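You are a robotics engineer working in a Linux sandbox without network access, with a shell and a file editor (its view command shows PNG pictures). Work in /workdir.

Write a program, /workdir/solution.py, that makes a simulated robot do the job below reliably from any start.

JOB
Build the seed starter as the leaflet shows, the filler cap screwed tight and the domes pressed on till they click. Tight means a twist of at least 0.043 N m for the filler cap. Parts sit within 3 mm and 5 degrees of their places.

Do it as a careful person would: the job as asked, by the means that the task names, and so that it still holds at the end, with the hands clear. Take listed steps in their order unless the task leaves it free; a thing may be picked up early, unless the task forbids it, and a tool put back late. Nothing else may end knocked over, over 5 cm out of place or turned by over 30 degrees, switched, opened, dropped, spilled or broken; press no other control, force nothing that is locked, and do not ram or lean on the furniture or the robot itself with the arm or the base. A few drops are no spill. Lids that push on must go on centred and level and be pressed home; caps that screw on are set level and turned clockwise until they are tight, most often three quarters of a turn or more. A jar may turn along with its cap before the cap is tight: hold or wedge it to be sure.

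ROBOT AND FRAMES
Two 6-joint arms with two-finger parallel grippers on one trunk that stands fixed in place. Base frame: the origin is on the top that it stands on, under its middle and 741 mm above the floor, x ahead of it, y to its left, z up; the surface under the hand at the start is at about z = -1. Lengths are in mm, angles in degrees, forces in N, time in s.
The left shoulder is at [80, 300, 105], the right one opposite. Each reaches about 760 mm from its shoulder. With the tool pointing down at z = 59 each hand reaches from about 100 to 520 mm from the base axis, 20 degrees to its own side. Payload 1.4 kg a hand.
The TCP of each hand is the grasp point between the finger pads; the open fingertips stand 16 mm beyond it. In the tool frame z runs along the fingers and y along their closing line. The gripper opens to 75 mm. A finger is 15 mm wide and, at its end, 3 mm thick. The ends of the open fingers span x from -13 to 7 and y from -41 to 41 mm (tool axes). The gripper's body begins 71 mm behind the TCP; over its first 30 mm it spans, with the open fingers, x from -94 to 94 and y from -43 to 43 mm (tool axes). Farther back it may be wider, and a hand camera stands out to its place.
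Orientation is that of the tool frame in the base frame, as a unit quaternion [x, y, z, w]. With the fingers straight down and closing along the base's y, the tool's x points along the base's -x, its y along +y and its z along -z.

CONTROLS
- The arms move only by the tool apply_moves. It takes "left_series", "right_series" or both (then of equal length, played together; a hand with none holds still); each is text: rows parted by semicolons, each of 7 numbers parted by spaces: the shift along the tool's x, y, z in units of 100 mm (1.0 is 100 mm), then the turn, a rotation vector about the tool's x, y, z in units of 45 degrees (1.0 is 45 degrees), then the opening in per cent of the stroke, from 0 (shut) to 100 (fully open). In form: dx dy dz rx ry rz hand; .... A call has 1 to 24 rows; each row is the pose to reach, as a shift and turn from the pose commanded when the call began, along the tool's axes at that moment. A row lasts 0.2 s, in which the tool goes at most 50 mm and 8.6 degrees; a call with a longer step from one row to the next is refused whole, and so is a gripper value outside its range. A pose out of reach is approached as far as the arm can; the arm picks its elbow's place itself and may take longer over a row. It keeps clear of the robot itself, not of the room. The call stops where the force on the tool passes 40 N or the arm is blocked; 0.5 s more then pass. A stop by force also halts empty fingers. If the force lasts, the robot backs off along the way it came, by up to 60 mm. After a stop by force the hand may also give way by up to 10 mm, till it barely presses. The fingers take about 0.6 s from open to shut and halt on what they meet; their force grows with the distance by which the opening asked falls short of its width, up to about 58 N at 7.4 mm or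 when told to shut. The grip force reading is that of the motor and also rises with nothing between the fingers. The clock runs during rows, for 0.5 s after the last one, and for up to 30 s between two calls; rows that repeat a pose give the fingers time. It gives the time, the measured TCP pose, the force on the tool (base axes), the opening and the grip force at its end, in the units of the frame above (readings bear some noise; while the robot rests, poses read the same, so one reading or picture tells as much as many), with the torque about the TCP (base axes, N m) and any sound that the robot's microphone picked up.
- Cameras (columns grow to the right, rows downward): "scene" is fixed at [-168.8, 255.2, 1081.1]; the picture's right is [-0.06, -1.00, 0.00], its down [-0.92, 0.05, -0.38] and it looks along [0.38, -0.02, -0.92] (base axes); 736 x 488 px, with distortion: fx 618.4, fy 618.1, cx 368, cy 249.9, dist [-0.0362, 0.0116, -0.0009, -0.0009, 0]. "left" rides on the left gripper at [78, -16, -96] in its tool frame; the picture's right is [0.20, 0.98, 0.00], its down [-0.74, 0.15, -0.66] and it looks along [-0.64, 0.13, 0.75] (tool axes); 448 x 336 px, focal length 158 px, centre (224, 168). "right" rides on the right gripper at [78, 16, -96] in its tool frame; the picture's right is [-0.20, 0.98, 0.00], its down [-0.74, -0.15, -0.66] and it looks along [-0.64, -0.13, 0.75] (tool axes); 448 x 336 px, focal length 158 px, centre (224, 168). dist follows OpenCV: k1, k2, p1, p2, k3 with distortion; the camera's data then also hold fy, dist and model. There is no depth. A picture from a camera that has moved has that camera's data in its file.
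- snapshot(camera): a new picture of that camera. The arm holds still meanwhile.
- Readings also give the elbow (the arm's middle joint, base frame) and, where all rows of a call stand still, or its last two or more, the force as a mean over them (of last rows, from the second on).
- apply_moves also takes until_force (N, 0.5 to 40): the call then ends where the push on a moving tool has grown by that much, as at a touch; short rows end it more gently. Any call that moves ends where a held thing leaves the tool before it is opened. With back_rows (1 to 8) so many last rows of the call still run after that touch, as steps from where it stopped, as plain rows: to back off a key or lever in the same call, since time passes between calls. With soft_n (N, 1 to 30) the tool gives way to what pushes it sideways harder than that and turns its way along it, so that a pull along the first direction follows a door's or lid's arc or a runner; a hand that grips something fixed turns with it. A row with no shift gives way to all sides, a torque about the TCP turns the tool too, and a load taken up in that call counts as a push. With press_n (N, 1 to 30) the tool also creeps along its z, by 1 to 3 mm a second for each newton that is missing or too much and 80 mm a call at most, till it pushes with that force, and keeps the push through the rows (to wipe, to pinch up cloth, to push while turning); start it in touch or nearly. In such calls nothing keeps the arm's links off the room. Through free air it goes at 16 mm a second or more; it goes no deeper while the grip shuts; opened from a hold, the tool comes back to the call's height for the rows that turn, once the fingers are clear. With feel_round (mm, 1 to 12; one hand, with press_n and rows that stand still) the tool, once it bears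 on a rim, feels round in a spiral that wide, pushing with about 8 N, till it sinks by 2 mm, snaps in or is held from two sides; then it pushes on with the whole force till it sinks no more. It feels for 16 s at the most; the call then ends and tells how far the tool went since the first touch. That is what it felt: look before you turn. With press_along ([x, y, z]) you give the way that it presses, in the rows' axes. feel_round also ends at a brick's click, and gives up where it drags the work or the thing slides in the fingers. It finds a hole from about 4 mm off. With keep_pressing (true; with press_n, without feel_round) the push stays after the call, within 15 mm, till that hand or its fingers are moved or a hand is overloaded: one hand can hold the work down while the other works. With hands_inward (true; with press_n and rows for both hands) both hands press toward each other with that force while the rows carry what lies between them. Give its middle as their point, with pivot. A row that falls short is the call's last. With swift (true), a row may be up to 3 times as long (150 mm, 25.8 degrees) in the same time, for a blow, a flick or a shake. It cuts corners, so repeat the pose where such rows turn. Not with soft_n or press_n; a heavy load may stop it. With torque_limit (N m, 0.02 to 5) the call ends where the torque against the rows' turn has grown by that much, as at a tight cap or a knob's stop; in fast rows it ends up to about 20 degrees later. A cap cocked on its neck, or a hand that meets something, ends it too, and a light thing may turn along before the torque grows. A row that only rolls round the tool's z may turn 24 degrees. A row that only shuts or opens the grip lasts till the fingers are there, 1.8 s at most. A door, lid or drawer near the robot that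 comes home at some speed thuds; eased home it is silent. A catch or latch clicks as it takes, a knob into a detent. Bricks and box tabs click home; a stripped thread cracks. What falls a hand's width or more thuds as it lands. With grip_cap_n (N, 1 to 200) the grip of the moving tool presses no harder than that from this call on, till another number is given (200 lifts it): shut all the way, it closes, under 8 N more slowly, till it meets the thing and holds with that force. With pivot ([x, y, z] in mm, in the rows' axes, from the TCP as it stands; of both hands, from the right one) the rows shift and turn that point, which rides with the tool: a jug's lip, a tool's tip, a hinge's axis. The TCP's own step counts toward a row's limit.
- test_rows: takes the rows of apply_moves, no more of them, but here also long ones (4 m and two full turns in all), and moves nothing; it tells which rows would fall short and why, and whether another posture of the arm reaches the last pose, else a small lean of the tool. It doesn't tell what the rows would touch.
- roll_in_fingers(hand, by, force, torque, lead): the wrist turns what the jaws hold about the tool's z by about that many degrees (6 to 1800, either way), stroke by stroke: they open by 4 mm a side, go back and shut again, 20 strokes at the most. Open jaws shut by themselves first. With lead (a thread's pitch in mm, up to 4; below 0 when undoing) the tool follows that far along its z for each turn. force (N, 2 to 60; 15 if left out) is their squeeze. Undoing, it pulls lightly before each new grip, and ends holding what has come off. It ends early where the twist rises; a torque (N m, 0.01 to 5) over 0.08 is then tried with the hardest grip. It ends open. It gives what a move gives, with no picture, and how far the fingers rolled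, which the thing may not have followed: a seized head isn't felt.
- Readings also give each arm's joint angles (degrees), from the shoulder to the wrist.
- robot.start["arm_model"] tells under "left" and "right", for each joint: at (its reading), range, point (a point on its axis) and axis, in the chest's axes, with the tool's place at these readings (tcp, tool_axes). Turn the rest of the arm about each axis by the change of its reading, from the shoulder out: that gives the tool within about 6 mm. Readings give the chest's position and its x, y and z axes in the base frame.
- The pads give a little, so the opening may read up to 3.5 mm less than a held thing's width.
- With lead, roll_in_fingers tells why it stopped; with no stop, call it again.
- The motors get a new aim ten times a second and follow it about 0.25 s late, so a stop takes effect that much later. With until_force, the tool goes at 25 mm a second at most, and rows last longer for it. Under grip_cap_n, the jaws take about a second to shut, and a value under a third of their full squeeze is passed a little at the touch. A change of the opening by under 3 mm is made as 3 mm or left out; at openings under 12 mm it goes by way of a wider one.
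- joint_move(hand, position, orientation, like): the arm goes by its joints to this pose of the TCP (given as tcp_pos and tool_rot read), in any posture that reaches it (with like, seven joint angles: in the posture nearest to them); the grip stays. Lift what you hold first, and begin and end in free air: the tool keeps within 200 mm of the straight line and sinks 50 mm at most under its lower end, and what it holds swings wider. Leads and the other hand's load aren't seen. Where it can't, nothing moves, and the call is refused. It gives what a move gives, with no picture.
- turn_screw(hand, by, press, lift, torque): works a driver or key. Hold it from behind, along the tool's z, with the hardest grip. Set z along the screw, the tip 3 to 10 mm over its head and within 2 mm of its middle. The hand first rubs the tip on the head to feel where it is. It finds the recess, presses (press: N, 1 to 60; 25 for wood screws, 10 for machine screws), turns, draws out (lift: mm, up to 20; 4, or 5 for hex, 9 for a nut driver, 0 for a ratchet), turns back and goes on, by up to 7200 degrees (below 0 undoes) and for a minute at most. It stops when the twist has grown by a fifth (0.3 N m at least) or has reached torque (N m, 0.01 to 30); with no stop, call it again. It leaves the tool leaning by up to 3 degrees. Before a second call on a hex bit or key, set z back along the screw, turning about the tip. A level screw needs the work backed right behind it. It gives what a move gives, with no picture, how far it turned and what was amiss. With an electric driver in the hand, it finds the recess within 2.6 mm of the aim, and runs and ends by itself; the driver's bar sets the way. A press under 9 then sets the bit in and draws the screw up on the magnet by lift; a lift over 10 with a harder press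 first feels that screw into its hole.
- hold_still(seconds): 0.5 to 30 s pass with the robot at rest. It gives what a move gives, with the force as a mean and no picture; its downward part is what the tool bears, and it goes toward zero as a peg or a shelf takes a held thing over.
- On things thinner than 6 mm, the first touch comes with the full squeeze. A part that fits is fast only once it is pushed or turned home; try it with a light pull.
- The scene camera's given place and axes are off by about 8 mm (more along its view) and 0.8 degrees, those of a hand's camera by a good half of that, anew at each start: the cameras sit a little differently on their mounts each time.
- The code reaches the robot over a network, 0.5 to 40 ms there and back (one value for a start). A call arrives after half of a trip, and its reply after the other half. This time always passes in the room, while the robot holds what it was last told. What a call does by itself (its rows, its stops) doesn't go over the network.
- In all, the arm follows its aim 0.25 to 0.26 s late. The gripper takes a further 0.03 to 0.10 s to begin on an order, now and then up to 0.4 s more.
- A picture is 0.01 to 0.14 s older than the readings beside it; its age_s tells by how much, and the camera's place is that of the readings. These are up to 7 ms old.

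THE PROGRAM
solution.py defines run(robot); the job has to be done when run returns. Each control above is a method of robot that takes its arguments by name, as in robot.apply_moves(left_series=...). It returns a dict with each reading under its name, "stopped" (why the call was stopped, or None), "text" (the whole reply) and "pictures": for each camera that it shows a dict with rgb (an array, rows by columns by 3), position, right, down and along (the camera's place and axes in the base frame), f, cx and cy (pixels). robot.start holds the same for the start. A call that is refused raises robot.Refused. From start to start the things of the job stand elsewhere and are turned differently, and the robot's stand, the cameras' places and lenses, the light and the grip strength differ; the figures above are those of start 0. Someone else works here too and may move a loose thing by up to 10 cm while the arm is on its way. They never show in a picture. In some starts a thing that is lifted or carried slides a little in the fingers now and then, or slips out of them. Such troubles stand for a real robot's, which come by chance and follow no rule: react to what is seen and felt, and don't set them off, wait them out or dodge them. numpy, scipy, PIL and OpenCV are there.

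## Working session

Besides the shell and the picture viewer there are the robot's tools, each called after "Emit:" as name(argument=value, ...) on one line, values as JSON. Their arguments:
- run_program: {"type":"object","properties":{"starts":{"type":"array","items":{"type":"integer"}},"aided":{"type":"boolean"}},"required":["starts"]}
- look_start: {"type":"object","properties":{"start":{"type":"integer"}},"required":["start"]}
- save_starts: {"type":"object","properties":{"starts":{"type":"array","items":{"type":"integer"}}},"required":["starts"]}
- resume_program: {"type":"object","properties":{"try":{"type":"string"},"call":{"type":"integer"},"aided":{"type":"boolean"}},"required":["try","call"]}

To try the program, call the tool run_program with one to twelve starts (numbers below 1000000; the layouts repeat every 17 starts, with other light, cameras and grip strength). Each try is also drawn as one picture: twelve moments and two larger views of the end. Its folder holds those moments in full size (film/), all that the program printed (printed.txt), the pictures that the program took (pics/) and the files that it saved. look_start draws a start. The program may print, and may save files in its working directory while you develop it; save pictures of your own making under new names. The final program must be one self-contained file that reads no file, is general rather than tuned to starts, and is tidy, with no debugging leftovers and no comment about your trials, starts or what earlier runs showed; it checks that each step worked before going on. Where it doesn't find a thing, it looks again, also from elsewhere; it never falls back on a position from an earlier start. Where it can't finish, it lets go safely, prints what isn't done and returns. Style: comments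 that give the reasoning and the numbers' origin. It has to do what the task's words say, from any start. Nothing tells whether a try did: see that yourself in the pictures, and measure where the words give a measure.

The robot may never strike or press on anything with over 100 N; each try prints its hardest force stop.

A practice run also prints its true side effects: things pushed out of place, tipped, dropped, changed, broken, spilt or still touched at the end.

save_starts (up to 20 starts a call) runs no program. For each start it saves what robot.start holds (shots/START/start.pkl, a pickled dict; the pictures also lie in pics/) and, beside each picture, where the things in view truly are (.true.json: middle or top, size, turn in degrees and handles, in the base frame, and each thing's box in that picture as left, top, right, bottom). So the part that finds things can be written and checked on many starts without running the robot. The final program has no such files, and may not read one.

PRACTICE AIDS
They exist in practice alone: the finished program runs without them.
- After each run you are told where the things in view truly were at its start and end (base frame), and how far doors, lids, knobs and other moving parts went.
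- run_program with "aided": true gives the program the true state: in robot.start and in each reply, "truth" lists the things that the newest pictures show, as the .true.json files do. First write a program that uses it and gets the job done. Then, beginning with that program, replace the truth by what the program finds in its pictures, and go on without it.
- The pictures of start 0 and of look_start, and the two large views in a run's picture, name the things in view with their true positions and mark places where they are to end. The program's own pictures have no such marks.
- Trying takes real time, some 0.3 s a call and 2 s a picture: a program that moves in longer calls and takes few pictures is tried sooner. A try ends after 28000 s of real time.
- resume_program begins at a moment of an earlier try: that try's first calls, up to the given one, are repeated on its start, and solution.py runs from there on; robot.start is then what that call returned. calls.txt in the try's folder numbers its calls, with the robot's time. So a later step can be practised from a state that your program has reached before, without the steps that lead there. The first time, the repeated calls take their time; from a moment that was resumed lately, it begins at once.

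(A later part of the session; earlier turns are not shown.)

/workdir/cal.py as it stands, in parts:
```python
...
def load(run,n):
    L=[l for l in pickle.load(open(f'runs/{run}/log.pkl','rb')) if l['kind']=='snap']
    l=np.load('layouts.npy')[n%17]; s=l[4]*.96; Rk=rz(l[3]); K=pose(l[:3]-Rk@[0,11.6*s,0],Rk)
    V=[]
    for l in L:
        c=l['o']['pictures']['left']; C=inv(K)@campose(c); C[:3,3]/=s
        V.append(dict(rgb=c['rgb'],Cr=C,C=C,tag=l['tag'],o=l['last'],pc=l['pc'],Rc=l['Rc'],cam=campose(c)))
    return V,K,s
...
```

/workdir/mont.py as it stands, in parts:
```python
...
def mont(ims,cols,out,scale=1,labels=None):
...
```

```bash
cd /workdir && cat src/c_arm.py
```

```text
# ---------------------------------------------------------------- the arm

class Trouble(Exception):
    """A step did not go as planned; the caller looks again and tries anew."""


class Slipped(Trouble):
    """The held part has left the fingers."""


JOINTS = [0, 1, 3, 4, 5, 6]  # the third of the seven readings is a fixed joint
STIFFNESS = np.radians([80, 80, 80, 10, 10, 10])  # N m per degree, from pressing on the table
ROW_MM, ROW_DEGREES = 48.0, 8.3  # just under what one row may do


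class Arm:
    """The left arm as its motors see it: kinematics, aims, readings and friction.

    A joint is a soft spring with dry friction. It stays put until its aim is
    a degree or so ahead and then trails it by about that much. This lag is
    learnt on the way and added to the aims.
    """

    def __init__(self, robot):
        self.robot = robot
        model = robot.start["arm_model"]["left"]
        chest = np.array(robot.start["chest position"])
        self.zero = np.array(model["at"])[JOINTS]
        self.limits = np.array(model["range"])[JOINTS]
        self.points = np.array(model["point"])[JOINTS] + chest
        self.axes = unit(np.array(model["axis"])[JOINTS])
        self.home = pose(model["tcp"] + chest, Rotation.from_matrix(np.array(model["tool_axes"]).T).as_matrix())
        self.lags = np.zeros((6, 2))  # per joint: bias, and friction beyond the usual
        self.lag_doubt = np.tile(np.diag([0.2, 0.3]) ** 2, (6, 1, 1))
        self.opening = STROKE
        self.sounds = []
        self.read(robot.start)
        self.aim = self.q.copy()
        self.aim_known = False

    def frames(self, q):
        """The tool's pose, and a point and the axis of each joint."""
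        R, t = np.eye(3), np.zeros(3)
        points, axes = np.empty((6, 3)), np.empty((6, 3))
        for i, angle in enumerate(np.radians(q - self.zero)):
            points[i], axes[i] = R @ self.points[i] + t, R @ self.axes[i]
            R = R @ turn(self.axes[i] * angle)
            t = points[i] - R @ self.points[i]
        return pose(t, R) @ self.home, points, axes

    def tool(self, q):
        return self.frames(q)[0]

    def jacobian(self, q, point=(0, 0, 0)):
        """Shift and turn of a point of the tool for one degree of each joint."""
        T, points, axes = self.frames(q)
        return np.radians(np.vstack([np.cross(axes, carry(T, point) - points).T, axes.T]))

    def solve(self, T, seed=None):
        """Joint angles for a tool pose, elbow up; None if there are none."""
        if seed is None:
            bearing = np.degrees(np.arctan2(*(T[:2, 3] - self.points[0, :2])[::-1]))
            heading = np.degrees(np.arctan2(-T[0, 1], T[1, 1]))
            seed = [-bearing, 10, 100, 55, 90, wrap(heading - bearing)]
        q = np.array(seed, float)
        weights = np.array([1, 1, 1, 200, 200, 200.0])
        for _ in range(40):
            miss = offset(T, self.tool(q)) * weights
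            if norm(miss) < 0.005:
                return q
            J = self.jacobian(q) * weights[:, None]
            step = np.linalg.solve(J.T @ J + 1e-3 * np.eye(6), J.T @ miss)
            q += step * min(1, 25 / np.abs(step).max())
        return None

    def room(self, q):
        """Degrees to the nearest joint limit."""
        return -np.inf if q is None else min((q - self.limits[:, 0]).min(), (self.limits[:, 1] - q).min())

    def gravity(self, q):
        """Torque of the arm's weight on each joint, from rough link masses."""
        T, P, axes = self.frames(q)
        masses = np.array([0, 1.4, 1.0, 0.45, 0.4, 0.8])
        centres = np.array([P[0], (P[1] + P[2]) / 2, (P[2] + P[3]) / 2, (P[3] + P[4]) / 2, P[5],
                            carry(T, (-30, -2, -100))])
        moments = np.cumsum((masses[:, None] * centres)[::-1], 0)[::-1] - np.cumsum(masses[::-1])[::-1, None] * P
        return 9.81e-3 * (np.cross(moments, -Z) * axes).sum(1)

    def lag(self, q, way):
        """How far the aims must lead for the joints to slide the given ways (-1 to 1)."""
        usual = np.array([0.5, 0.3 + 0.14 * abs(self.gravity(q)[1]), 1.15, 1.3, 1.2, 0.9])
        return self.lags[:, 0] + way * (usual + self.lags[:, 1])

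    def learn_lag(self, before, way):
        """Kalman update of the lags from a free move whose joints last slid the given ways."""
        surprise = self.aim - self.q - self.lag(self.q, way)
        self.lag_doubt += np.diag([0.03, 0.02]) ** 2 * (1 + np.abs(self.q - before).max() / 3)
        for j in np.flatnonzero((np.abs(way) == 1) & (np.abs(self.q - before) > 0.35) & (np.abs(surprise) < 1.2)):
            h = np.array([1, way[j]])
            gain = self.lag_doubt[j] @ h / (h @ self.lag_doubt[j] @ h + 0.18 ** 2)
            self.lags[j] += gain * surprise[j]
            self.lag_doubt[j] -= np.outer(gain, h @ self.lag_doubt[j])

    def read(self, reply):
        angles = np.array(reply["left_joint angles"])[JOINTS]
        T = pose(reply["left_tcp_pos"], Rotation.from_quat(reply["left_tool_rot"]).as_matrix())
        # Angles and pose are rounded separately, so together they tell a little more.
        weights = np.array([0.2, 0.2, 0.2, 40, 40, 40])
        J = self.jacobian(angles) * weights[:, None]
        self.q = angles + np.linalg.solve(J.T @ J + np.eye(6), J.T @ (offset(T, self.tool(angles)) * weights))
        self.gap = reply["left_finger_gap"]
        self.force = np.array(reply["left_force"])
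        self.moment = np.array(reply["left_moment"])
        self.reply = reply
        self.sounds += [line for line in reply["text"].splitlines() if "sound" in line or "heard" in line]

    def retake(self, q):
        """Rows count from the commanded pose, which a stop changes. Only joint_move sets it outright."""
        T = self.tool(q)
        try:
            self.read(self.robot.joint_move(hand="left", position=T[:3, 3].tolist(), like=np.insert(q, 2, 0).tolist(),
                                            orientation=Rotation.from_matrix(T[:3, :3]).as_quat().tolist()))
        except self.robot.Refused:
            self.aim = self.q.copy()
            return
        self.aim = q.copy()
        self.aim_known = not self.reply["stopped"]

    def series(self, aims):
        back = inv(self.tool(self.aim))
        rows = [(*(T[:3, 3] / 100), *(np.degrees(rotvec(T)) / 45), 100 * self.opening / STROKE)
                for T in (back @ self.tool(q) for q in aims)]
        return "; ".join(" ".join(f"{v:.6f}" for v in row) for row in rows)

    def send(self, aims, **options):
        """Run through the aims, one a row, with more rows put in where a step is too long."""
        rows = [self.aim]
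        for q in np.clip(aims, self.limits[:, 0] + 0.3, self.limits[:, 1] - 0.3):
            last = rows[-1]
            d = offset(self.tool(q), self.tool(last))
            n = int(max(norm(d[:3]) / ROW_MM, np.degrees(norm(d[3:])) / ROW_DEGREES)) + 1
            rows += [last + (q - last) * (i + 1) / n for i in range(n)]
        for first in range(1, len(rows), 24):
            some = rows[first:first + 24]
            reply = self.robot.apply_moves(left_series=self.series(some), **options)
            self.read(reply)
            self.aim = some[-1]
            why = reply["stopped"] or next((key for key in reply if "out of reach" in key), None)
            if why:
                self.aim, self.aim_known = self.q.copy(), False
                raise Trouble(f"the move was cut short: {why}")
```

```bash
cd /workdir && cat src/d_see.py; cat ex/e7.py
```

```text
# ---------------------------------------------------------------- pictures

COLOUR_BINS = (48, 48, 10)


def colour_bins(rgb):
    """Histogram cell of each colour: two hue axes and a coarse brightness, as the exposure varies."""
    r, g, b = np.moveaxis(np.asarray(rgb, np.float32), -1, 0)
    total = r + g + b + 24
    cell = [((r - g) / total + 0.35) / 0.02, ((b - (r + g) / 2) / total + 0.5) / 0.022, np.log2(total / 24) / 0.5]
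    return np.ravel_multi_index([c.astype(int) for c in cell], COLOUR_BINS, mode="clip")


class View:
    """One hand camera picture, ready for finding edges and colours in it."""

    def __init__(self, picture):
        self.rgb = np.ascontiguousarray(picture["rgb"], np.uint8)
        self.f = picture["f"]
        self.centre = np.array([picture["cx"], picture["cy"]]) - 0.5
        self.size = np.array(self.rgb.shape[1::-1])
        # Hue counts for more than brightness, so that shadows make weaker edges than parts do.
        ycc = cv2.cvtColor(self.rgb.astype(np.float32), cv2.COLOR_RGB2YCrCb) * np.float32([1, 1.5, 1.5])
        self.image = cv2.GaussianBlur(ycc, (0, 0), 0.6)
        self.colours = colour_bins(cv2.GaussianBlur(self.rgb, (0, 0), 0.8))
        self.camera = self.hidden = self._edge_maps = None
        self._likeness = {}

    def likeness(self, palette):
        if palette not in self._likeness:
            self._likeness[palette] = palette.likeness(self.colours)
        return self._likeness[palette]

    def project(self, points):
        """Pixels and depths of world points."""
        Q = (points - self.camera[:3, 3]) @ self.camera[:3, :3]
        return Q[..., :2] / np.maximum(Q[..., 2:], 1e-3) * self.f + self.centre, Q[..., 2]

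    def rays(self, pixels):
        return np.c_[(pixels - self.centre) / self.f, np.ones(len(pixels))] @ self.camera[:3, :3].T

    def index(self, pixels):
        cell = np.clip(pixels + 0.5, 0, self.size - 1).astype(int)
        return cell[..., 1], cell[..., 0]

    def shows(self, points):
        pixels, depth = self.project(points)
        return (depth > 15) & ~self.hidden[self.index(pixels)]

    def across(self, edges):
        """For edge points: the pixel, the direction across the edge (outward on a
        silhouette), the pixels moved that way per mm of each axis, and a weight."""
        pixels, depth = self.project(edges[:, 0])
        along = (self.project(edges[:, 0] + 0.1 * edges[:, 1])[0] - pixels) * 10
        normal = unit(np.c_[along[:, 1], -along[:, 0]])
        slope = np.c_[normal * self.f, -(normal * (pixels - self.centre)).sum(1)] / depth[:, None]
        slope = slope @ self.camera[:3, :3].T
        side = np.where((slope * edges[:, 2]).sum(1) < 0, -1, 1)[:, None]
        return pixels, normal * side, slope * side, np.minimum(norm(along) * SPACING / 3, 1)

    def steps(self, pixels, normal, reach):
        """Where the picture changes across each edge point: offsets in pixels and strengths of 0 to 1."""
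        s = np.arange(-reach - 1, reach + 1.1, 0.5)
        profile = 0
        for k in (-1, 0, 1):
            at = (pixels + k * normal[:, ::-1] * (-1, 1))[:, None] + s[:, None] * normal[:, None]
            profile = profile + cv2.remap(self.image, at.astype(np.float32), None, cv2.INTER_CUBIC,
                                          borderMode=cv2.BORDER_REPLICATE) / 3
        change = norm(profile[:, 2:] - profile[:, :-2])
        a, b, c = change[:, :-2], change[:, 1:-1], change[:, 2:]
        peak = (b > a) & (b >= c)
        offsets = s[2:-2] + 0.25 * (a - c) / np.minimum(a - 2 * b + c, -1e-6) * peak
        # A step counts less if it is as faint as the grain, or the halo of a stronger one beside it.
        return offsets, peak * b * b / (b * b + 16) * b / (maximum_filter1d(b, 11, axis=1) + 1e-6)

    def edge_maps(self):
        """Edge strength for eight directions, sharp and blurred, less its mean in the surroundings."""
        if self._edge_maps is None:
            gx, gy = cv2.Sobel(self.image, cv2.CV_32F, 1, 0) / 8, cv2.Sobel(self.image, cv2.CV_32F, 0, 1) / 8
            slopes = [norm(gx * np.cos(a) + gy * np.sin(a)).astype(np.float32) for a in np.arange(8) * np.pi / 8]
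            strong = [np.maximum(slopes[k] - 1.5 * slopes[(k + 4) % 8], 0) for k in range(8)]
            strong = [g / (g + 5) for g in strong]
            self._edge_maps = np.array([[gain * (cv2.GaussianBlur(g, (0, 0), blur) - 0.7 * cv2.GaussianBlur(g, (0, 0), 5))
                                         for g in strong] for blur, gain in ((0.7, 1.5), (2, 2.5))])
        return self._edge_maps


def nearest_step(offsets, strengths, expected, width):
    """The step that best agrees with the expected offset, and how well."""
    merit = strengths * np.exp(-0.5 * ((offsets - expected[:, None]) / np.reshape(width, (-1, 1))) ** 2)
    best = np.arange(len(merit)), merit.argmax(1)
    return offsets[best], merit[best]


class Palette:
    """A part's colours under this start's light, learnt from the pictures."""

    def __init__(self, rough):
        guess = np.zeros(COLOUR_BINS)
        guess.flat[colour_bins(rough)] = 30
        self.guess = gaussian_filter(guess, (2.2, 2.5, 1.3))
        self.own = np.zeros(COLOUR_BINS)
        self.other = np.zeros(COLOUR_BINS)

    @staticmethod
    def count(cells):
        return np.bincount(cells.ravel(), minlength=np.prod(COLOUR_BINS)).reshape(COLOUR_BINS).astype(float)

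    def likeness(self, colours):
        """For each pixel, from 0 to 1, how much likelier its colour is on the part than off it."""
        own = self.guess + gaussian_filter(self.own, (0.7, 0.7, 0.8))
        other = gaussian_filter(self.other + self.count(colours[::6, ::6]), (0.7, 0.7, 0.8))
        own, other = own / own.sum(), other / other.sum()
        return (own / (own + 2 * other + 1e-5)).astype(np.float32).ravel()[colours]


# ---------------------------------------------------------------- what is where

def spread(shift, twist, pivot=(0, 0, 0), axes=np.eye(3)):
    """Covariance of a pose that may be off by shift (mm) and by twist (degrees) about the pivot."""
    lever = np.eye(6)
    lever[:3, 3:] = np.cross(np.eye(3), pivot)
    root = lever @ np.kron(np.eye(2), axes) * np.r_[shift * np.ones(3), np.radians(twist) * np.ones(3)]
    return root @ root.T


class Part:
    """A rigid thing, placed in the axes of what carries it: another part, the hand or (None) the room."""

    def __init__(self, name, kind, palette, parent, place, slot):
        self.name, self.kind, self.palette = name, kind, palette
        self.solids = SHAPES[kind]
        self.box = np.array([np.min([s.box[0] for s in self.solids], 0), np.max([s.box[1] for s in self.solids], 0)])
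        self.parent, self.place = parent, place
        self.slot = slice(slot, slot + 6)
        self.lost = False
        # From the last picture: how many of its edge points should show, and
        # the shares of them and of its area that look right.
        self.shown = self.edge_match = self.colour_match = 0.0

    @property
    def seen(self):
        return self.shown >= 10 and self.edge_match > 0.45 and self.colour_match > 0.35

    def chain(self):
        """The part and those that carry it."""
        return [self] + (self.parent.chain() if isinstance(self.parent, Part) else [])

    @property
    def in_hand(self):
        return self.chain()[-1].parent == HAND


HAND = "hand"
# Places in the estimate: the camera on its mount; five rows of joint errors
# (zero, flex under the motor's torque, play, sag under the arm's weight, and a
# rest that fades as the arm moves on); the stand's height and lean; the scale.
CAMERA, JOINT_ERRORS, STAND, SCALE = slice(0, 6), slice(6, 36), slice(36, 42), 42
FADING = slice(30, 36)


class World:
    """One Kalman estimate of the arm's errors and of every part's pose.

    The world's z = 0 is the board's top. Each picture is matched with the
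    edges that the shapes should show in it, the fingers' included, so the
    camera, the fingers and the parts all come out in the same axes.
    """

    def __init__(self, arm):
        self.arm = arm
        self.random = np.random.default_rng(0)
        self.board = Part("board", "board", Palette((130, 90, 55)), None, pose(), SCALE + 1)
        self.parts = {"board": self.board}
        palettes = {}
        for name, kind, colour, spot in PACKING:
            self.parts[name] = Part(name, kind, palettes.setdefault(colour, Palette(colour)), self.board,
                                    pose(spot[:3], rz(spot[3])), SCALE + 1 + 6 * len(self.parts))
        big = np.array([1, 1, 1, 0, 0, 0.0])
        wrist = 1 - big
        self.errors = np.r_[np.zeros(12), -0.04 * big - 0.5 * wrist, -0.12, 0, 0, -0.04 * np.ones(3), np.zeros(18), 0.97]
        sigma = np.r_[4, 4, 4, np.radians([0.6] * 3), 0.01, 1.5, 1.5, 2.5, 2.5, 4, 0.03 * big + 0.25 * wrist,
                      0.07, 0.01, 0.01, 0.07 * np.ones(3), 0.03 * big + 0.3 * wrist, 0.07 * big + 0.12 * wrist,
                      0.01, 0.01, 8, np.radians([0.6, 0.6, 0.001]), 0.04]
        self.errors[STAND][2] = -6  # the board is 9 mm thick and the table a little below the base
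        self.fading = sigma[FADING] ** 2
        self.doubt = np.diag(np.r_[sigma ** 2, np.ones(6 * len(self.parts))])
        for part in self.parts.values():
            self.put(part, part.parent, part.place, spread((1, 1, 0.1), (0.1, 0.1, 0.7)))
        self.put(self.parts["mast"], self.board, self.parts["mast"].place, spread((1, 1, 0.1), 2))
        self.last_q = arm.q.copy()
        self.view = None

    @property
    def scale(self):
        return self.errors[SCALE]

    def error_terms(self, q, lead):
        """What the five rows of joint errors are multiplied by, with the aims leading by lead."""
        weight = self.arm.gravity(q)
        motor = STIFFNESS * lead - weight
        return np.array([np.ones(6), motor, np.tanh(motor / [0.3, 0.3, 0.3, 0.1, 0.1, 0.1]), weight, np.ones(6)])

    def joint_error(self, q, lead):
        return (self.errors[JOINT_ERRORS].reshape(5, 6) * self.error_terms(q, lead)).sum(0)

    def joints(self):
        """The true joint angles."""
        return self.arm.q + self.joint_error(self.arm.q, self.arm.aim - self.arm.q)

    def stand(self):
        foot = pose(self.arm.points[0])
        return nudged(foot, self.errors[STAND]) @ inv(foot)

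    def tool(self):
        return self.stand() @ self.arm.tool(self.joints())

    def where(self, part):
        if part is None:
            return pose()
        return self.tool() if part == HAND else self.where(part.parent) @ part.place

    def spot(self, part, point):
        """The pose of a point of a part's shape."""
        return self.where(part) @ pose(np.array(point) * self.scale)

    def put(self, part, parent, place, doubt):
        """Take a part to be at this place of a (new) parent, forgetting what was known of it."""
        part.parent, part.place, part.lost = parent, place, False
        self.doubt[part.slot] = self.doubt[:, part.slot] = 0
        self.doubt[part.slot, part.slot] = doubt

    def loosen(self, part, doubt):
        self.doubt[part.slot, part.slot] += doubt

    def shift(self, d):
        grown = 1 + d[SCALE] / self.scale
        self.errors += d[:SCALE + 1]
        for part in self.parts.values():
            if isinstance(part.parent, Part):
                part.place = pose(part.place[:3, 3] * grown, part.place[:3, :3])
            part.place = nudged(part.place, d[part.slot])

    def layout(self):
        """The pose of each part whose place is known."""
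        poses = {None: pose(), HAND: self.tool()}
        for part in sorted(self.parts.values(), key=lambda p: len(p.chain())):
            if not part.lost and part.parent in poses:
                poses[part] = poses[part.parent] @ part.place
        return {part: T for part, T in poses.items() if isinstance(part, Part)}

    # ---- what a picture should show

    def aim_view(self):
        """Set the picture's camera pose, and mask the gripper and the picture's rim."""
        view, tool = self.view, self.tool()
        view.camera = tool @ nudged(MOUNT, self.errors[CAMERA])
        mask = np.ones(view.size[::-1], np.uint8)
        mask[2:-2, 2:-2] = 0
        for hull in finger_hulls(self.arm.gap) + [lattice((-90, -48, -150), (10, 48, -65), 200)]:
            cv2.fillConvexPoly(mask, cv2.convexHull(view.project(carry(tool, hull))[0].round().astype(np.int32)), 1)
        view.hidden = cv2.dilate(mask, np.ones((5, 5), np.uint8)) > 0

    def hits(self, rays, layout):
        """For each part, how far along each ray from the camera it is met."""
        eye = self.view.camera[:3, 3]
        found = np.full((max(len(layout), 1), len(rays)), np.inf)
        for k, (part, T) in enumerate(layout.items()):
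            e, d = carry(inv(T), eye) / self.scale, rays @ T[:3, :3] / self.scale
            middle, reach = part.box.mean(0) - e, norm(part.box[1] - part.box[0]) / 2
            near = norm(np.cross(unit(d), middle)) < reach
            if near.any():
                found[k, near] = np.min([s.first_hit(e, d[near]) for s in part.solids], 0)
        return found

    def outline(self, part, T):
        eye = carry(inv(T), self.view.camera[:3, 3]) / self.scale
        edges = np.concatenate([s.outline(eye) for s in part.solids])
        if part.kind == "dome":  # smooth: only its silhouette makes an edge
            edges = edges[norm(edges[:, 2]) > 0]
        edges = edges @ T[:3, :3].T
        edges[:, 0] = edges[:, 0] * self.scale + T[:3, 3]
        return edges

    def unhidden(self, points, layout):
        rays = points - self.view.camera[:3, 3]
        return (1 - self.hits(rays, layout).min(0)) * norm(rays) < 0.7

    def expected_edges(self, layout):
        """All edge points that should show, and the number of the part that each is on."""
        edges = [self.outline(part, T) for part, T in layout.items()]
        owner = np.repeat(np.arange(len(edges)), [len(e) for e in edges])
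        edges = np.concatenate(edges)
        keep = np.flatnonzero(self.view.shows(edges[:, 0]))
        keep = keep[self.unhidden(edges[keep, 0], layout)]
        tool = self.tool()
        fingers = finger_outline(self.arm.gap) @ tool[:3, :3].T
        fingers[:, 0] += tool[:3, 3]
        fingers = fingers[self.unhidden(fingers[:, 0], layout)]
        return np.vstack([edges[keep], fingers]), np.r_[owner[keep], np.full(len(fingers), len(layout))]

    def sensitivity(self, points, slope, owner, layout):
        """How many pixels each edge point moves across its edge with each number of the estimate."""
        def about(origin, R=np.eye(3), rows=slice(None)):
            return np.c_[slope[rows] @ R, np.cross(points[rows] - origin, slope[rows]) @ R]

        tool, stand = self.tool(), self.stand()
        J = np.zeros((len(points), len(self.doubt)))
        J[:, CAMERA] = -about(self.view.camera[:3, 3], tool[:3, :3])
        in_room = np.array([not part.in_hand for part in layout] + [False])[owner, None]
        per_joint = -about(tool[:3, 3], stand[:3, :3]) @ self.arm.jacobian(self.joints()) * in_room
        J[:, JOINT_ERRORS] = np.tile(per_joint, 5) * self.error_terms(self.arm.q, self.arm.aim - self.arm.q).ravel()
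        J[:, STAND] = -about(carry(stand, self.arm.points[0])) * in_room
        for k, part in enumerate(layout):
            rows = owner == k
            for link in part.chain():
                T = layout[link]
                J[rows, link.slot] = about(T[:3, 3], T[:3, :3] @ link.place[:3, :3].T, rows)
            J[rows, SCALE] = (slope[rows] * (points[rows] - T[:3, 3])).sum(1) / self.scale
        return J

    # ---- learning from a picture

    def snap(self):
        """Take a picture; what may have changed since the last one becomes less certain."""
        picture = self.arm.robot.snapshot(camera="left")["pictures"]["left"]
        self.view = View(picture)
        keep = 0.9 * np.exp(-np.abs(self.arm.q - self.last_q).max() / 15)
        self.last_q = self.arm.q.copy()
        self.errors[FADING] *= keep
        self.doubt[FADING] *= keep
        self.doubt[:, FADING] *= keep
        self.doubt[FADING, FADING] += np.diag(self.fading * (1 - keep ** 2))
        self.doubt[CAMERA, CAMERA] += spread(0.03, 0.01)
        for part in self.parts.values():
            self.loosen(part, spread((0.15, 0.15, 0.03), (0.01, 0.01, 0.05)))
        self.aim_view()

    def match_colours(self, layout):
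        """Rate how much of each part's area has its colour; returns the pixels' colours and owners."""
        view = self.view
        pixels = np.argwhere(~view.hidden[1::3, 1::3])[:, ::-1] * 3 + 1
        depth = self.hits(view.rays(pixels), layout)
        owner = np.where(np.isfinite(depth.min(0)), depth.argmin(0), -1)
        for k, part in enumerate(layout):
            area = pixels[owner == k]
            part.colour_match = view.likeness(part.palette)[view.index(area)].mean() if len(area) else 0.0
        return view.colours[view.index(pixels)], owner

    def absorb(self, widths=(2.0, 1.0), trust_colours=True):
        """Fit the estimate to the picture's edges, looking for them in ever narrower bands."""
        view = self.view
        units = np.sqrt(np.diag(self.doubt))
        prior = np.linalg.inv(self.doubt / np.outer(units, units))
        moved = np.zeros(len(units))
        self.match_colours(self.layout())
        for width in widths:
            layout = self.layout()
            edges, owner = self.expected_edges(layout)
            pixels, normal, slope, weight = view.across(edges)
            offsets, strengths = view.steps(pixels, normal, int(2 * width + 2.5))
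            J = self.sensitivity(edges[:, 0], slope, owner, layout) * units
            shown = np.bincount(owner, weight, len(layout) + 1)
            # A part that is not where it was must not drag the rest along.
            usable = np.array([p.colour_match > 0.25 or p is self.board or not trust_colours for p in layout] + [True])
            d = np.zeros(len(units))
            for narrowing in (1, 1, 0.85, 0.7, 0.7):
                found, merit = nearest_step(offsets, strengths, J @ d, width * narrowing)
                match = np.bincount(owner, merit * weight, len(shown)) / (shown + 1e-6)
                # Errors along one part's edges go together, so many points tell little more than a few dozen.
                trust = usable * np.clip((match - 0.25) / 0.25, 0, 1) / (0.25 * width ** 2 * (1 + shown / 40))
                weighted = J.T * (merit * weight * trust[owner])
                information = prior + weighted @ J
                d = np.linalg.solve(information, weighted @ found - prior @ moved)
            moved += d
            self.shift(d * units)
            self.aim_view()
        self.doubt = np.linalg.inv(information) * np.outer(units, units)
        self.doubt = (self.doubt + self.doubt.T) / 2
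        merit = nearest_step(offsets, strengths, J @ d, 1.0)[1]
        match = np.bincount(owner, merit * weight, len(shown)) / (shown + 1e-6)
        for part in self.parts.values():
            part.shown = 0.0
        for k, part in enumerate(layout):
            part.shown, part.edge_match = shown[k], match[k]
        self.learn_colours(trust_colours)
        return (match[:-1] @ shown[:-1]) / (shown[:-1].sum() + 1e-6)

    def learn_colours(self, trust_colours):
        layout = self.layout()
        colours, owner = self.match_colours(layout)
        for palette in {part.palette for part in layout}:
            mine = [(k, p) for k, p in enumerate(layout) if p.palette is palette]
            sure = [k for k, p in mine if p.shown > 12 and p.edge_match > 0.6
                    and (p.colour_match > 0.35 or not trust_colours or not palette.own.any())]
            palette.own += palette.count(colours[np.isin(owner, sure)])
            if sure:
                palette.other += palette.count(colours[~np.isin(owner, [k for k, _ in mine])])

    # ---- searching a picture

    def search(self, group, T, doubt, tries=150, rounds=6):
        """The pose near T, within the doubt (world axes), at which the first part of the group and
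        what it carries best fit the picture. Returns a score of up to about 1.5 and the pose."""
        view, layout = self.view, self.layout()
        back = inv(self.where(group[0]))
        layout.update({part: T @ back @ self.where(part) for part in group})
        edges = [self.outline(part, layout[part]) for part in group]
        owner = np.repeat(np.arange(len(group)), [len(e) for e in edges])
        edges = np.concatenate(edges)
        pixels, depth = view.project(edges[:, 0])
        keep = np.flatnonzero((depth > 15) & (np.abs(pixels - view.centre) < view.centre + 20).all(1))
        keep = keep[::len(keep) // (250 * min(len(group), 4)) + 1]
        keep = keep[self.unhidden(edges[keep, 0], layout)]
        if len(keep) < 8:
            return 0.0, T
        edges, owner = edges[keep], owner[keep]
        _, normal, _, weight = view.across(edges)
        direction = np.round(np.arctan2(normal[:, 1], normal[:, 0]) * 8 / np.pi).astype(int) % 8
        rim = norm(edges[:, 2]) > 0
        likeness = np.array([view.likeness(part.palette) for part in group])
        arms = edges[:, 0] - T[:3, 3]
        values, vectors = np.linalg.eigh(doubt)
        root = vectors * np.sqrt(np.maximum(values, 0))

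        def score(draws, blurred):
            d = draws @ root.T
            points = arms @ Rotation.from_rotvec(d[:, 3:]).as_matrix().transpose(0, 2, 1) + (T[:3, 3] + d[:, None, :3])
            at = view.project(points)[0]
            inside, outside = (likeness[(owner, *view.index(at + s * (2 + 2 * blurred) * normal))] for s in (-1, 1))
            fit = view.edge_maps()[(int(blurred), direction, *view.index(at))]
            fit = fit + np.where(rim, inside - 0.7 * outside, 0.25 * (inside + outside))
            counted = weight * ~view.hidden[view.index(at)]
            return (fit * counted).sum(1) / (0.8 * counted.sum(1) + 0.2 * weight.sum()) - 0.004 * (draws ** 2).sum(1)

        draws = self.random.normal(size=(tries, 6))
        draws[0] = 0
        for k in range(rounds):
            best = draws[np.argsort(-score(draws, k < rounds / 2))[:12]]
            a, b = self.random.integers(12, size=(2, 108))
            draws = np.vstack([best, np.repeat(best, 9, 0) + 0.5 * (best[a] - best[b]) * self.random.random((108, 1))
                               + self.random.normal(size=(108, 6)) * 0.25 * 0.65 ** k])
        scores = score(draws, False)
        return scores.max(), nudged(T, root @ draws[scores.argmax()])


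import pickle
DOWN=np.diag([-1.,1,-1])
def run(robot):
    a=Arm(robot); out=[robot.start]
    a.retake(a.solve(pose((380,292,135),DOWN)))
    for p,h,t in [((250,340,160),0,0),((250,340,160),50,0),((250,340,160),-50,0),((290,300,190),0,20)]:
        q=a.solve(pose(p,rz(h)@ry(-t)@DOWN)); print(q.round())
        a.send([q]*3); out.append((a.aim,a.reply,robot.snapshot(camera='left')))
    pickle.dump(out,open('log.pkl','wb'))
```

```bash
cd /workdir && cat mont.py; cat plot.py | head -40; ls ex runs v | head -120; cat ex/col.py
```

```text
import sys,cv2,numpy as np
def mont(ims,cols,out,scale=1,labels=None):
    ims=[cv2.imread(i) if isinstance(i,str) else i for i in ims]
    ims=[cv2.resize(i,None,fx=scale,fy=scale,interpolation=cv2.INTER_CUBIC if scale>1 else cv2.INTER_AREA) if scale!=1 else i.copy() for i in ims]
    h=max(i.shape[0] for i in ims); w=max(i.shape[1] for i in ims)
    rows=-(-len(ims)//cols); M=np.zeros((rows*h,cols*w,3),np.uint8)
    for k,i in enumerate(ims):
        if labels is not None: cv2.putText(i,str(labels[k]),(3,14),0,0.5,(0,0,0),3); cv2.putText(i,str(labels[k]),(3,14),0,0.5,(0,255,255),1)
        M[k//cols*h:k//cols*h+i.shape[0],k%cols*w:k%cols*w+i.shape[1]]=i
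    cv2.imwrite(out,M)
if __name__=='__main__':
    mont(sys.argv[4:],int(sys.argv[2]),sys.argv[1],float(sys.argv[3]),[a.split('/')[-1][:-4] for a in sys.argv[4:]])
import cv2,numpy as np
COL=[(200,0,0),(0,0,220),(0,150,0),(0,140,255),(180,0,180),(0,0,0)]
def grid(rows,out,w=240,h=200,line=False):
    M=np.full((h*len(rows),w*max(map(len,rows)),3),255,'u1')
    for i,row in enumerate(rows):
        for j,(nm,x,*ys) in enumerate(row):
            im=M[i*h:(i+1)*h,j*w:(j+1)*w]; x=np.array(x,float); Y=np.array(ys,float); a,b,c,d=x.min(),x.max(),np.nanmin(Y),np.nanmax(Y)
            cv2.rectangle(im,(2,14),(w-3,h-14),(180,180,180))
            if c<0<d: y0=int(h-18+c/(d-c)*(h-36)); cv2.line(im,(2,y0),(w-3,y0),(210,210,210))
            for y,col in zip(Y,COL):
                P=[(int(6+(u-a)/(b-a+1e-9)*(w-12)),int(h-18-(v-c)/(d-c+1e-9)*(h-36))) for u,v in zip(x,y) if v==v]
                for p in P: cv2.circle(im,p,2,col,-1)
                if line: cv2.polylines(im,[np.array(P)],False,col)
            cv2.putText(im,f'{nm} y {c:.2f}..{d:.2f}',(3,11),0,.4,(0,0,0)); cv2.putText(im,f'x {a:.2f}..{b:.2f}',(3,h-3),0,.4,(0,0,0))
    cv2.imwrite(out,M)
ex:
base.py
col.py
e1.py
e2.py
e3.py
e4.py
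e5.py
e6.py
e7.py

runs:
002_start1
003_start12
004_start12
005_start2
006_start2
007_start5
008_start4
009_start4
010_start0
010_start1
010_start13
010_start3
010_start4
010_start5
010_start6
010_start8

v:
a.png
b.png
m0.png
m1.png
m2.png
def _grid(x,y,z,n=3): return np.array(np.meshgrid(np.linspace(*x,n),np.linspace(*y,n),np.linspace(*z,n))).reshape(3,-1).T
GP=np.vstack([_grid((-13,7),(-41,41),(-10,16)),_grid((-22,22),(-60,60),(-70,-35)),_grid((-40,40),(-65,65),(-101,-71),4),_grid((60,98),(-36,4),(-120,-76)),_grid((-45,45),(-45,45),(-240,-110),5)])
BOXES=np.array([[-350,350,-205,95,-9,0],[-125,125,-55,78,0,75],[-125,125,-200,-88,0,32],[-208,-172,-170,-140,0,64],[-202,-178,35,55,0,200],[-332,-234,-155,45,0,28],[150,350,-190,-30,0,58],[160,342,9,59,0,31],[-208,-172,-83,-47,0,15]],float)
def clear(p,R,kit,K=None,q=None):
    c,Rk,s=kit; P=((GP@R.T+p)-c)@Rk/s
    d=np.maximum(BOXES[None,:,0::2]-P[:,None],P[:,None]-BOXES[None,:,1::2])
    d=np.linalg.norm(np.maximum(d,0),axis=2).min()
    leaf=np.maximum((112+P[:,2]*0.51-P[:,1])*0.89,P[:,2]-280).min()
    W=GP@R.T+p
    own=(np.hypot(W[:,0]-60,W[:,1]-300)-50).min(); pole=(np.hypot(W[:,0],W[:,1])-70).min()
    return min(d,leaf,own,pole)
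def pathclear(K,q0,q1,kit):
    return min(clear(*K.fk(q0+(q1-q0)*t),kit) for t in np.linspace(0,1,max(4,int(abs(q1-q0).max()/2))))
```

View /workdir/start0/pics/000_scene.png

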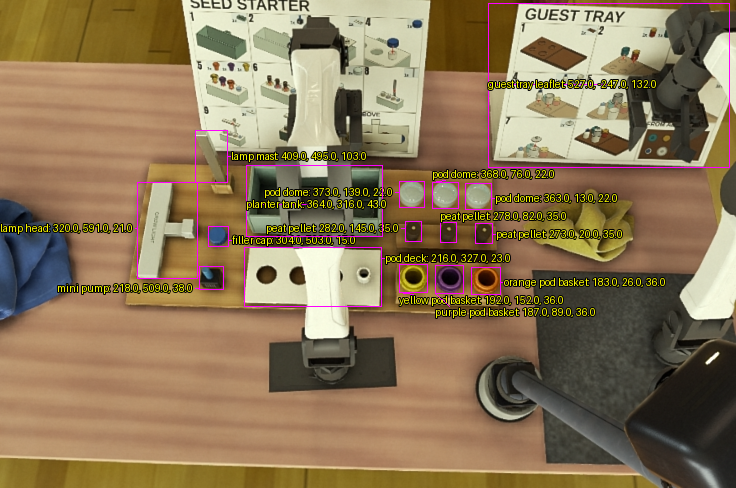

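```bash
cd /workdir && cat > t.py <<'E'
import pickle,cv2,numpy as np
from mont import mont
ims=[];lab=[]
for s in (0,1,3,4,5,6,8,13):
    L=pickle.load(open(f'runs/010_start{s}/log.pkl','rb'))
    ims.append(np.ascontiguousarray(L[1][2]['pictures']['left']['rgb'][::-1,::-1,::-1])); lab.append(s)
ims.append(np.ascontiguousarray(L[4][2]['pictures']['left']['rgb'][::-1,::-1,::-1])); lab.append('13 v4')
mont(ims,3,'v/a.png',1,lab)
print(L[1][2].keys(), L[1][1].keys()); print(L[1][1]['text']); print(L[1][2].get('truth'))
print(np.load('layouts.npy').round(2))
E
python t.py
```

```text
dict_keys(['stopped', 'text', 'taken', 'truth', 'pictures']) dict_keys(['stopped', 'text', 'clock', 'left_tcp_pos', 'left_tool_rot', 'left_force', 'left_mean force', 'left_moment', 'left_finger_gap', 'left_grasp_force', 'left_joint angles', 'left_elbow', 'right_tcp_pos', 'right_tool_rot', 'right_force', 'right_mean force', 'right_moment', 'right_finger_gap', 'right_grasp_force', 'right_joint angles', 'right_elbow', "left joints allow a turn about the tool's z of", 'chest position', 'chest axes', 'truth', 'pictures'])
clock: 2.3
left_tcp_pos: [254.8, 334.1, 161.9]
left_tool_rot: [-0.002, 1.0, -0.008, 0.007]
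left_force: [3.4, -1.1, 2.5]
left_mean force: [2.15, -0.79, 1.76]
left_moment: [-0.03, -0.06, 0.07]
left_finger_gap: 75.0
left_grasp_force: 0.1
left_joint angles: [-8.9, -6.8, 0.0, 102.4, 83.7, 88.9, -8.7]
left_elbow: [48.8, 297.8, 367.0]
right_tcp_pos: [399.6, -292.9, 122.4]
right_tool_rot: [0.004, 1.0, 0.01, -0.003]
right_force: [0.0, -0.3, -0.6]
right_mean force: [0.15, 0.09, 0.03]
right_moment: [0.0, -0.02, 0.0]
right_finger_gap: 75.0
right_grasp_force: 0.0
right_joint angles: [0.6, 25.5, 0.0, 74.0, 80.9, 88.9, 1.1]
right_elbow: [193.8, -299.1, 343.2]
left joints allow a turn about the tool's z of: [110.0, -140.0]
chest position: [0.0, -0.3, 105.0]
chest axes: [[1.0, 0.0, 0.0], [0.0, 1.0, 0.0], [0.0, 0.0, 1.0]]
[{'name': 'mini pump', 'centre': [182.0, 589.0, 38.0], 'size': [36.0, 30.0, 63.0], 'yaw': -87.0, 'tilt': 0, 'foot_top_z': [7.0, 70.0]}, {'name': 'pod deck', 'centre': [204.0, 402.0, 22.0], 'size': [247.0, 109.0, 32.0], 'yaw': -87.0, 'tilt': 0, 'foot_top_z': [7.0, 38.0]}, {'name': 'yellow pod basket', 'centre': [203.0, 219.0, 36.0], 'size': [49.0, 49.0, 54.0], 'yaw': -87.0, 'tilt': 0, 'foot_top_z': [9.0, 63.0]}, {'name': 'peat pellet', 'centre': [297.0, 225.0, 35.0], 'size': [28.0, 28.0, 57.0], 'yaw': -87.0, 'tilt': 0, 'foot_top_z': [7.0, 64.0]}, {'name': 'purple pod basket', 'centre': [207.0, 154.0, 36.0], 'size': [49.0, 49.0, 54.0], 'yaw': -87.0, 'tilt': 0, 'foot_top_z': [9.0, 63.0]}, {'name': 'peat pellet', 'centre': [300.0, 160.0, 35.0], 'size': [28.0, 28.0, 57.0], 'yaw': -87.0, 'tilt': 0, 'foot_top_z': [7.0, 64.0]}, {'name': 'orange pod basket', 'centre': [210.0, 89.0, 36.0], 'size': [49.0, 49.0, 54.0], 'yaw': -87.0, 'tilt': 0, 'foot_top_z': [9.0, 63.0]}, {'name': 'peat pellet', 'centre': [304.0, 95.0, 35.0], 'size': [28.0, 28.0, 57.0], 'yaw': -87.0, 'tilt':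 0, 'foot_top_z': [7.0, 64.0]}, {'name': 'lamp mast', 'centre': [379.0, 600.0, 105.0], 'size': [20.0, 12.0, 197.0], 'yaw': -87.0, 'tilt': 0, 'foot_top_z': [7.0, 204.0]}, {'name': 'lamp head', 'centre': [275.0, 686.0, 21.0], 'size': [197.0, 96.0, 28.0], 'yaw': -177.0, 'tilt': 0, 'foot_top_z': [7.0, 34.0]}, {'name': 'filler cap', 'centre': [270.0, 594.0, 14.0], 'size': [35.0, 35.0, 15.0], 'yaw': -87.0, 'tilt': 0, 'foot_top_z': [7.0, 22.0]}, {'name': 'pod dome', 'centre': [390.0, 230.0, 22.0], 'size': [48.0, 48.0, 31.0], 'yaw': -87.0, 'tilt': 0, 'foot_top_z': [7.0, 37.0]}, {'name': 'pod dome', 'centre': [394.0, 165.0, 22.0], 'size': [48.0, 48.0, 31.0], 'yaw': -87.0, 'tilt': 0, 'foot_top_z': [7.0, 37.0]}, {'name': 'pod dome', 'centre': [398.0, 100.0, 22.0], 'size': [48.0, 48.0, 31.0], 'yaw': -87.0, 'tilt': 0, 'foot_top_z': [7.0, 37.0]}, {'name': 'potting board', 'centre': [291.0, 407.0, 23.0], 'size': [691.0, 296.0, 50.0], 'yaw': -87.0, 'tilt': 0, 'foot_top_z': [-2.0, 48.0]}, {'name': 'planter tank', 'centre': [357.0, 411.0, 44.0], 'size': [247.0, 132.0, 74.0], 'yaw': -87.0, 'tilt': 0, 'foot_top_z': [7.0, 81.0]}]
[[ 3.6377e+02  3.1643e+02  7.6300e+00 -9.4110e+01  1.0000e+00]
 [ 3.7294e+02  4.2886e+02  7.7000e+00 -8.7220e+01  1.0200e+00]
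 [ 3.5985e+02  4.3080e+02  2.8400e+00 -8.5660e+01  1.0400e+00]
 [ 3.4617e+02  4.4267e+02 -2.8000e-01 -8.2960e+01  9.9000e-01]
 [ 4.0023e+02  3.1683e+02  3.1700e+00 -9.6130e+01  1.0400e+00]
 [ 3.2067e+02  3.8369e+02  7.6200e+00 -8.5020e+01  1.0000e+00]
 [ 3.6018e+02  3.4378e+02  1.9600e+00 -9.0850e+01  9.8000e-01]
 [ 3.4317e+02  3.8873e+02  8.1600e+00 -8.8720e+01  1.0400e+00]
 [ 3.5841e+02  3.1995e+02  3.2100e+00 -9.4330e+01  1.0200e+00]
 [ 3.4937e+02  3.3609e+02  5.5800e+00 -8.9100e+01  9.7000e-01]
 [ 3.4286e+02  3.3261e+02  8.6000e-01 -9.0170e+01  9.7000e-01]
 [ 3.4865e+02  4.2246e+02  3.6100e+00 -8.3760e+01  1.0200e+00]
 [ 3.5593e+02  4.3221e+02  6.1500e+00 -8.6620e+01  9.8000e-01]
 [ 3.5693e+02  4.1101e+02  6.7100e+00 -8.6630e+01  1.0300e+00]
 [ 3.5275e+02  3.3049e+02  6.2400e+00 -9.4300e+01  1.0200e+00]
 [ 3.7677e+02  3.3611e+02  8.6700e+00 -9.2170e+01  1.0100e+00]
 [ 3.7393e+02  4.0622e+02  3.1900e+00 -8.7270e+01  1.0300e+00]]
```

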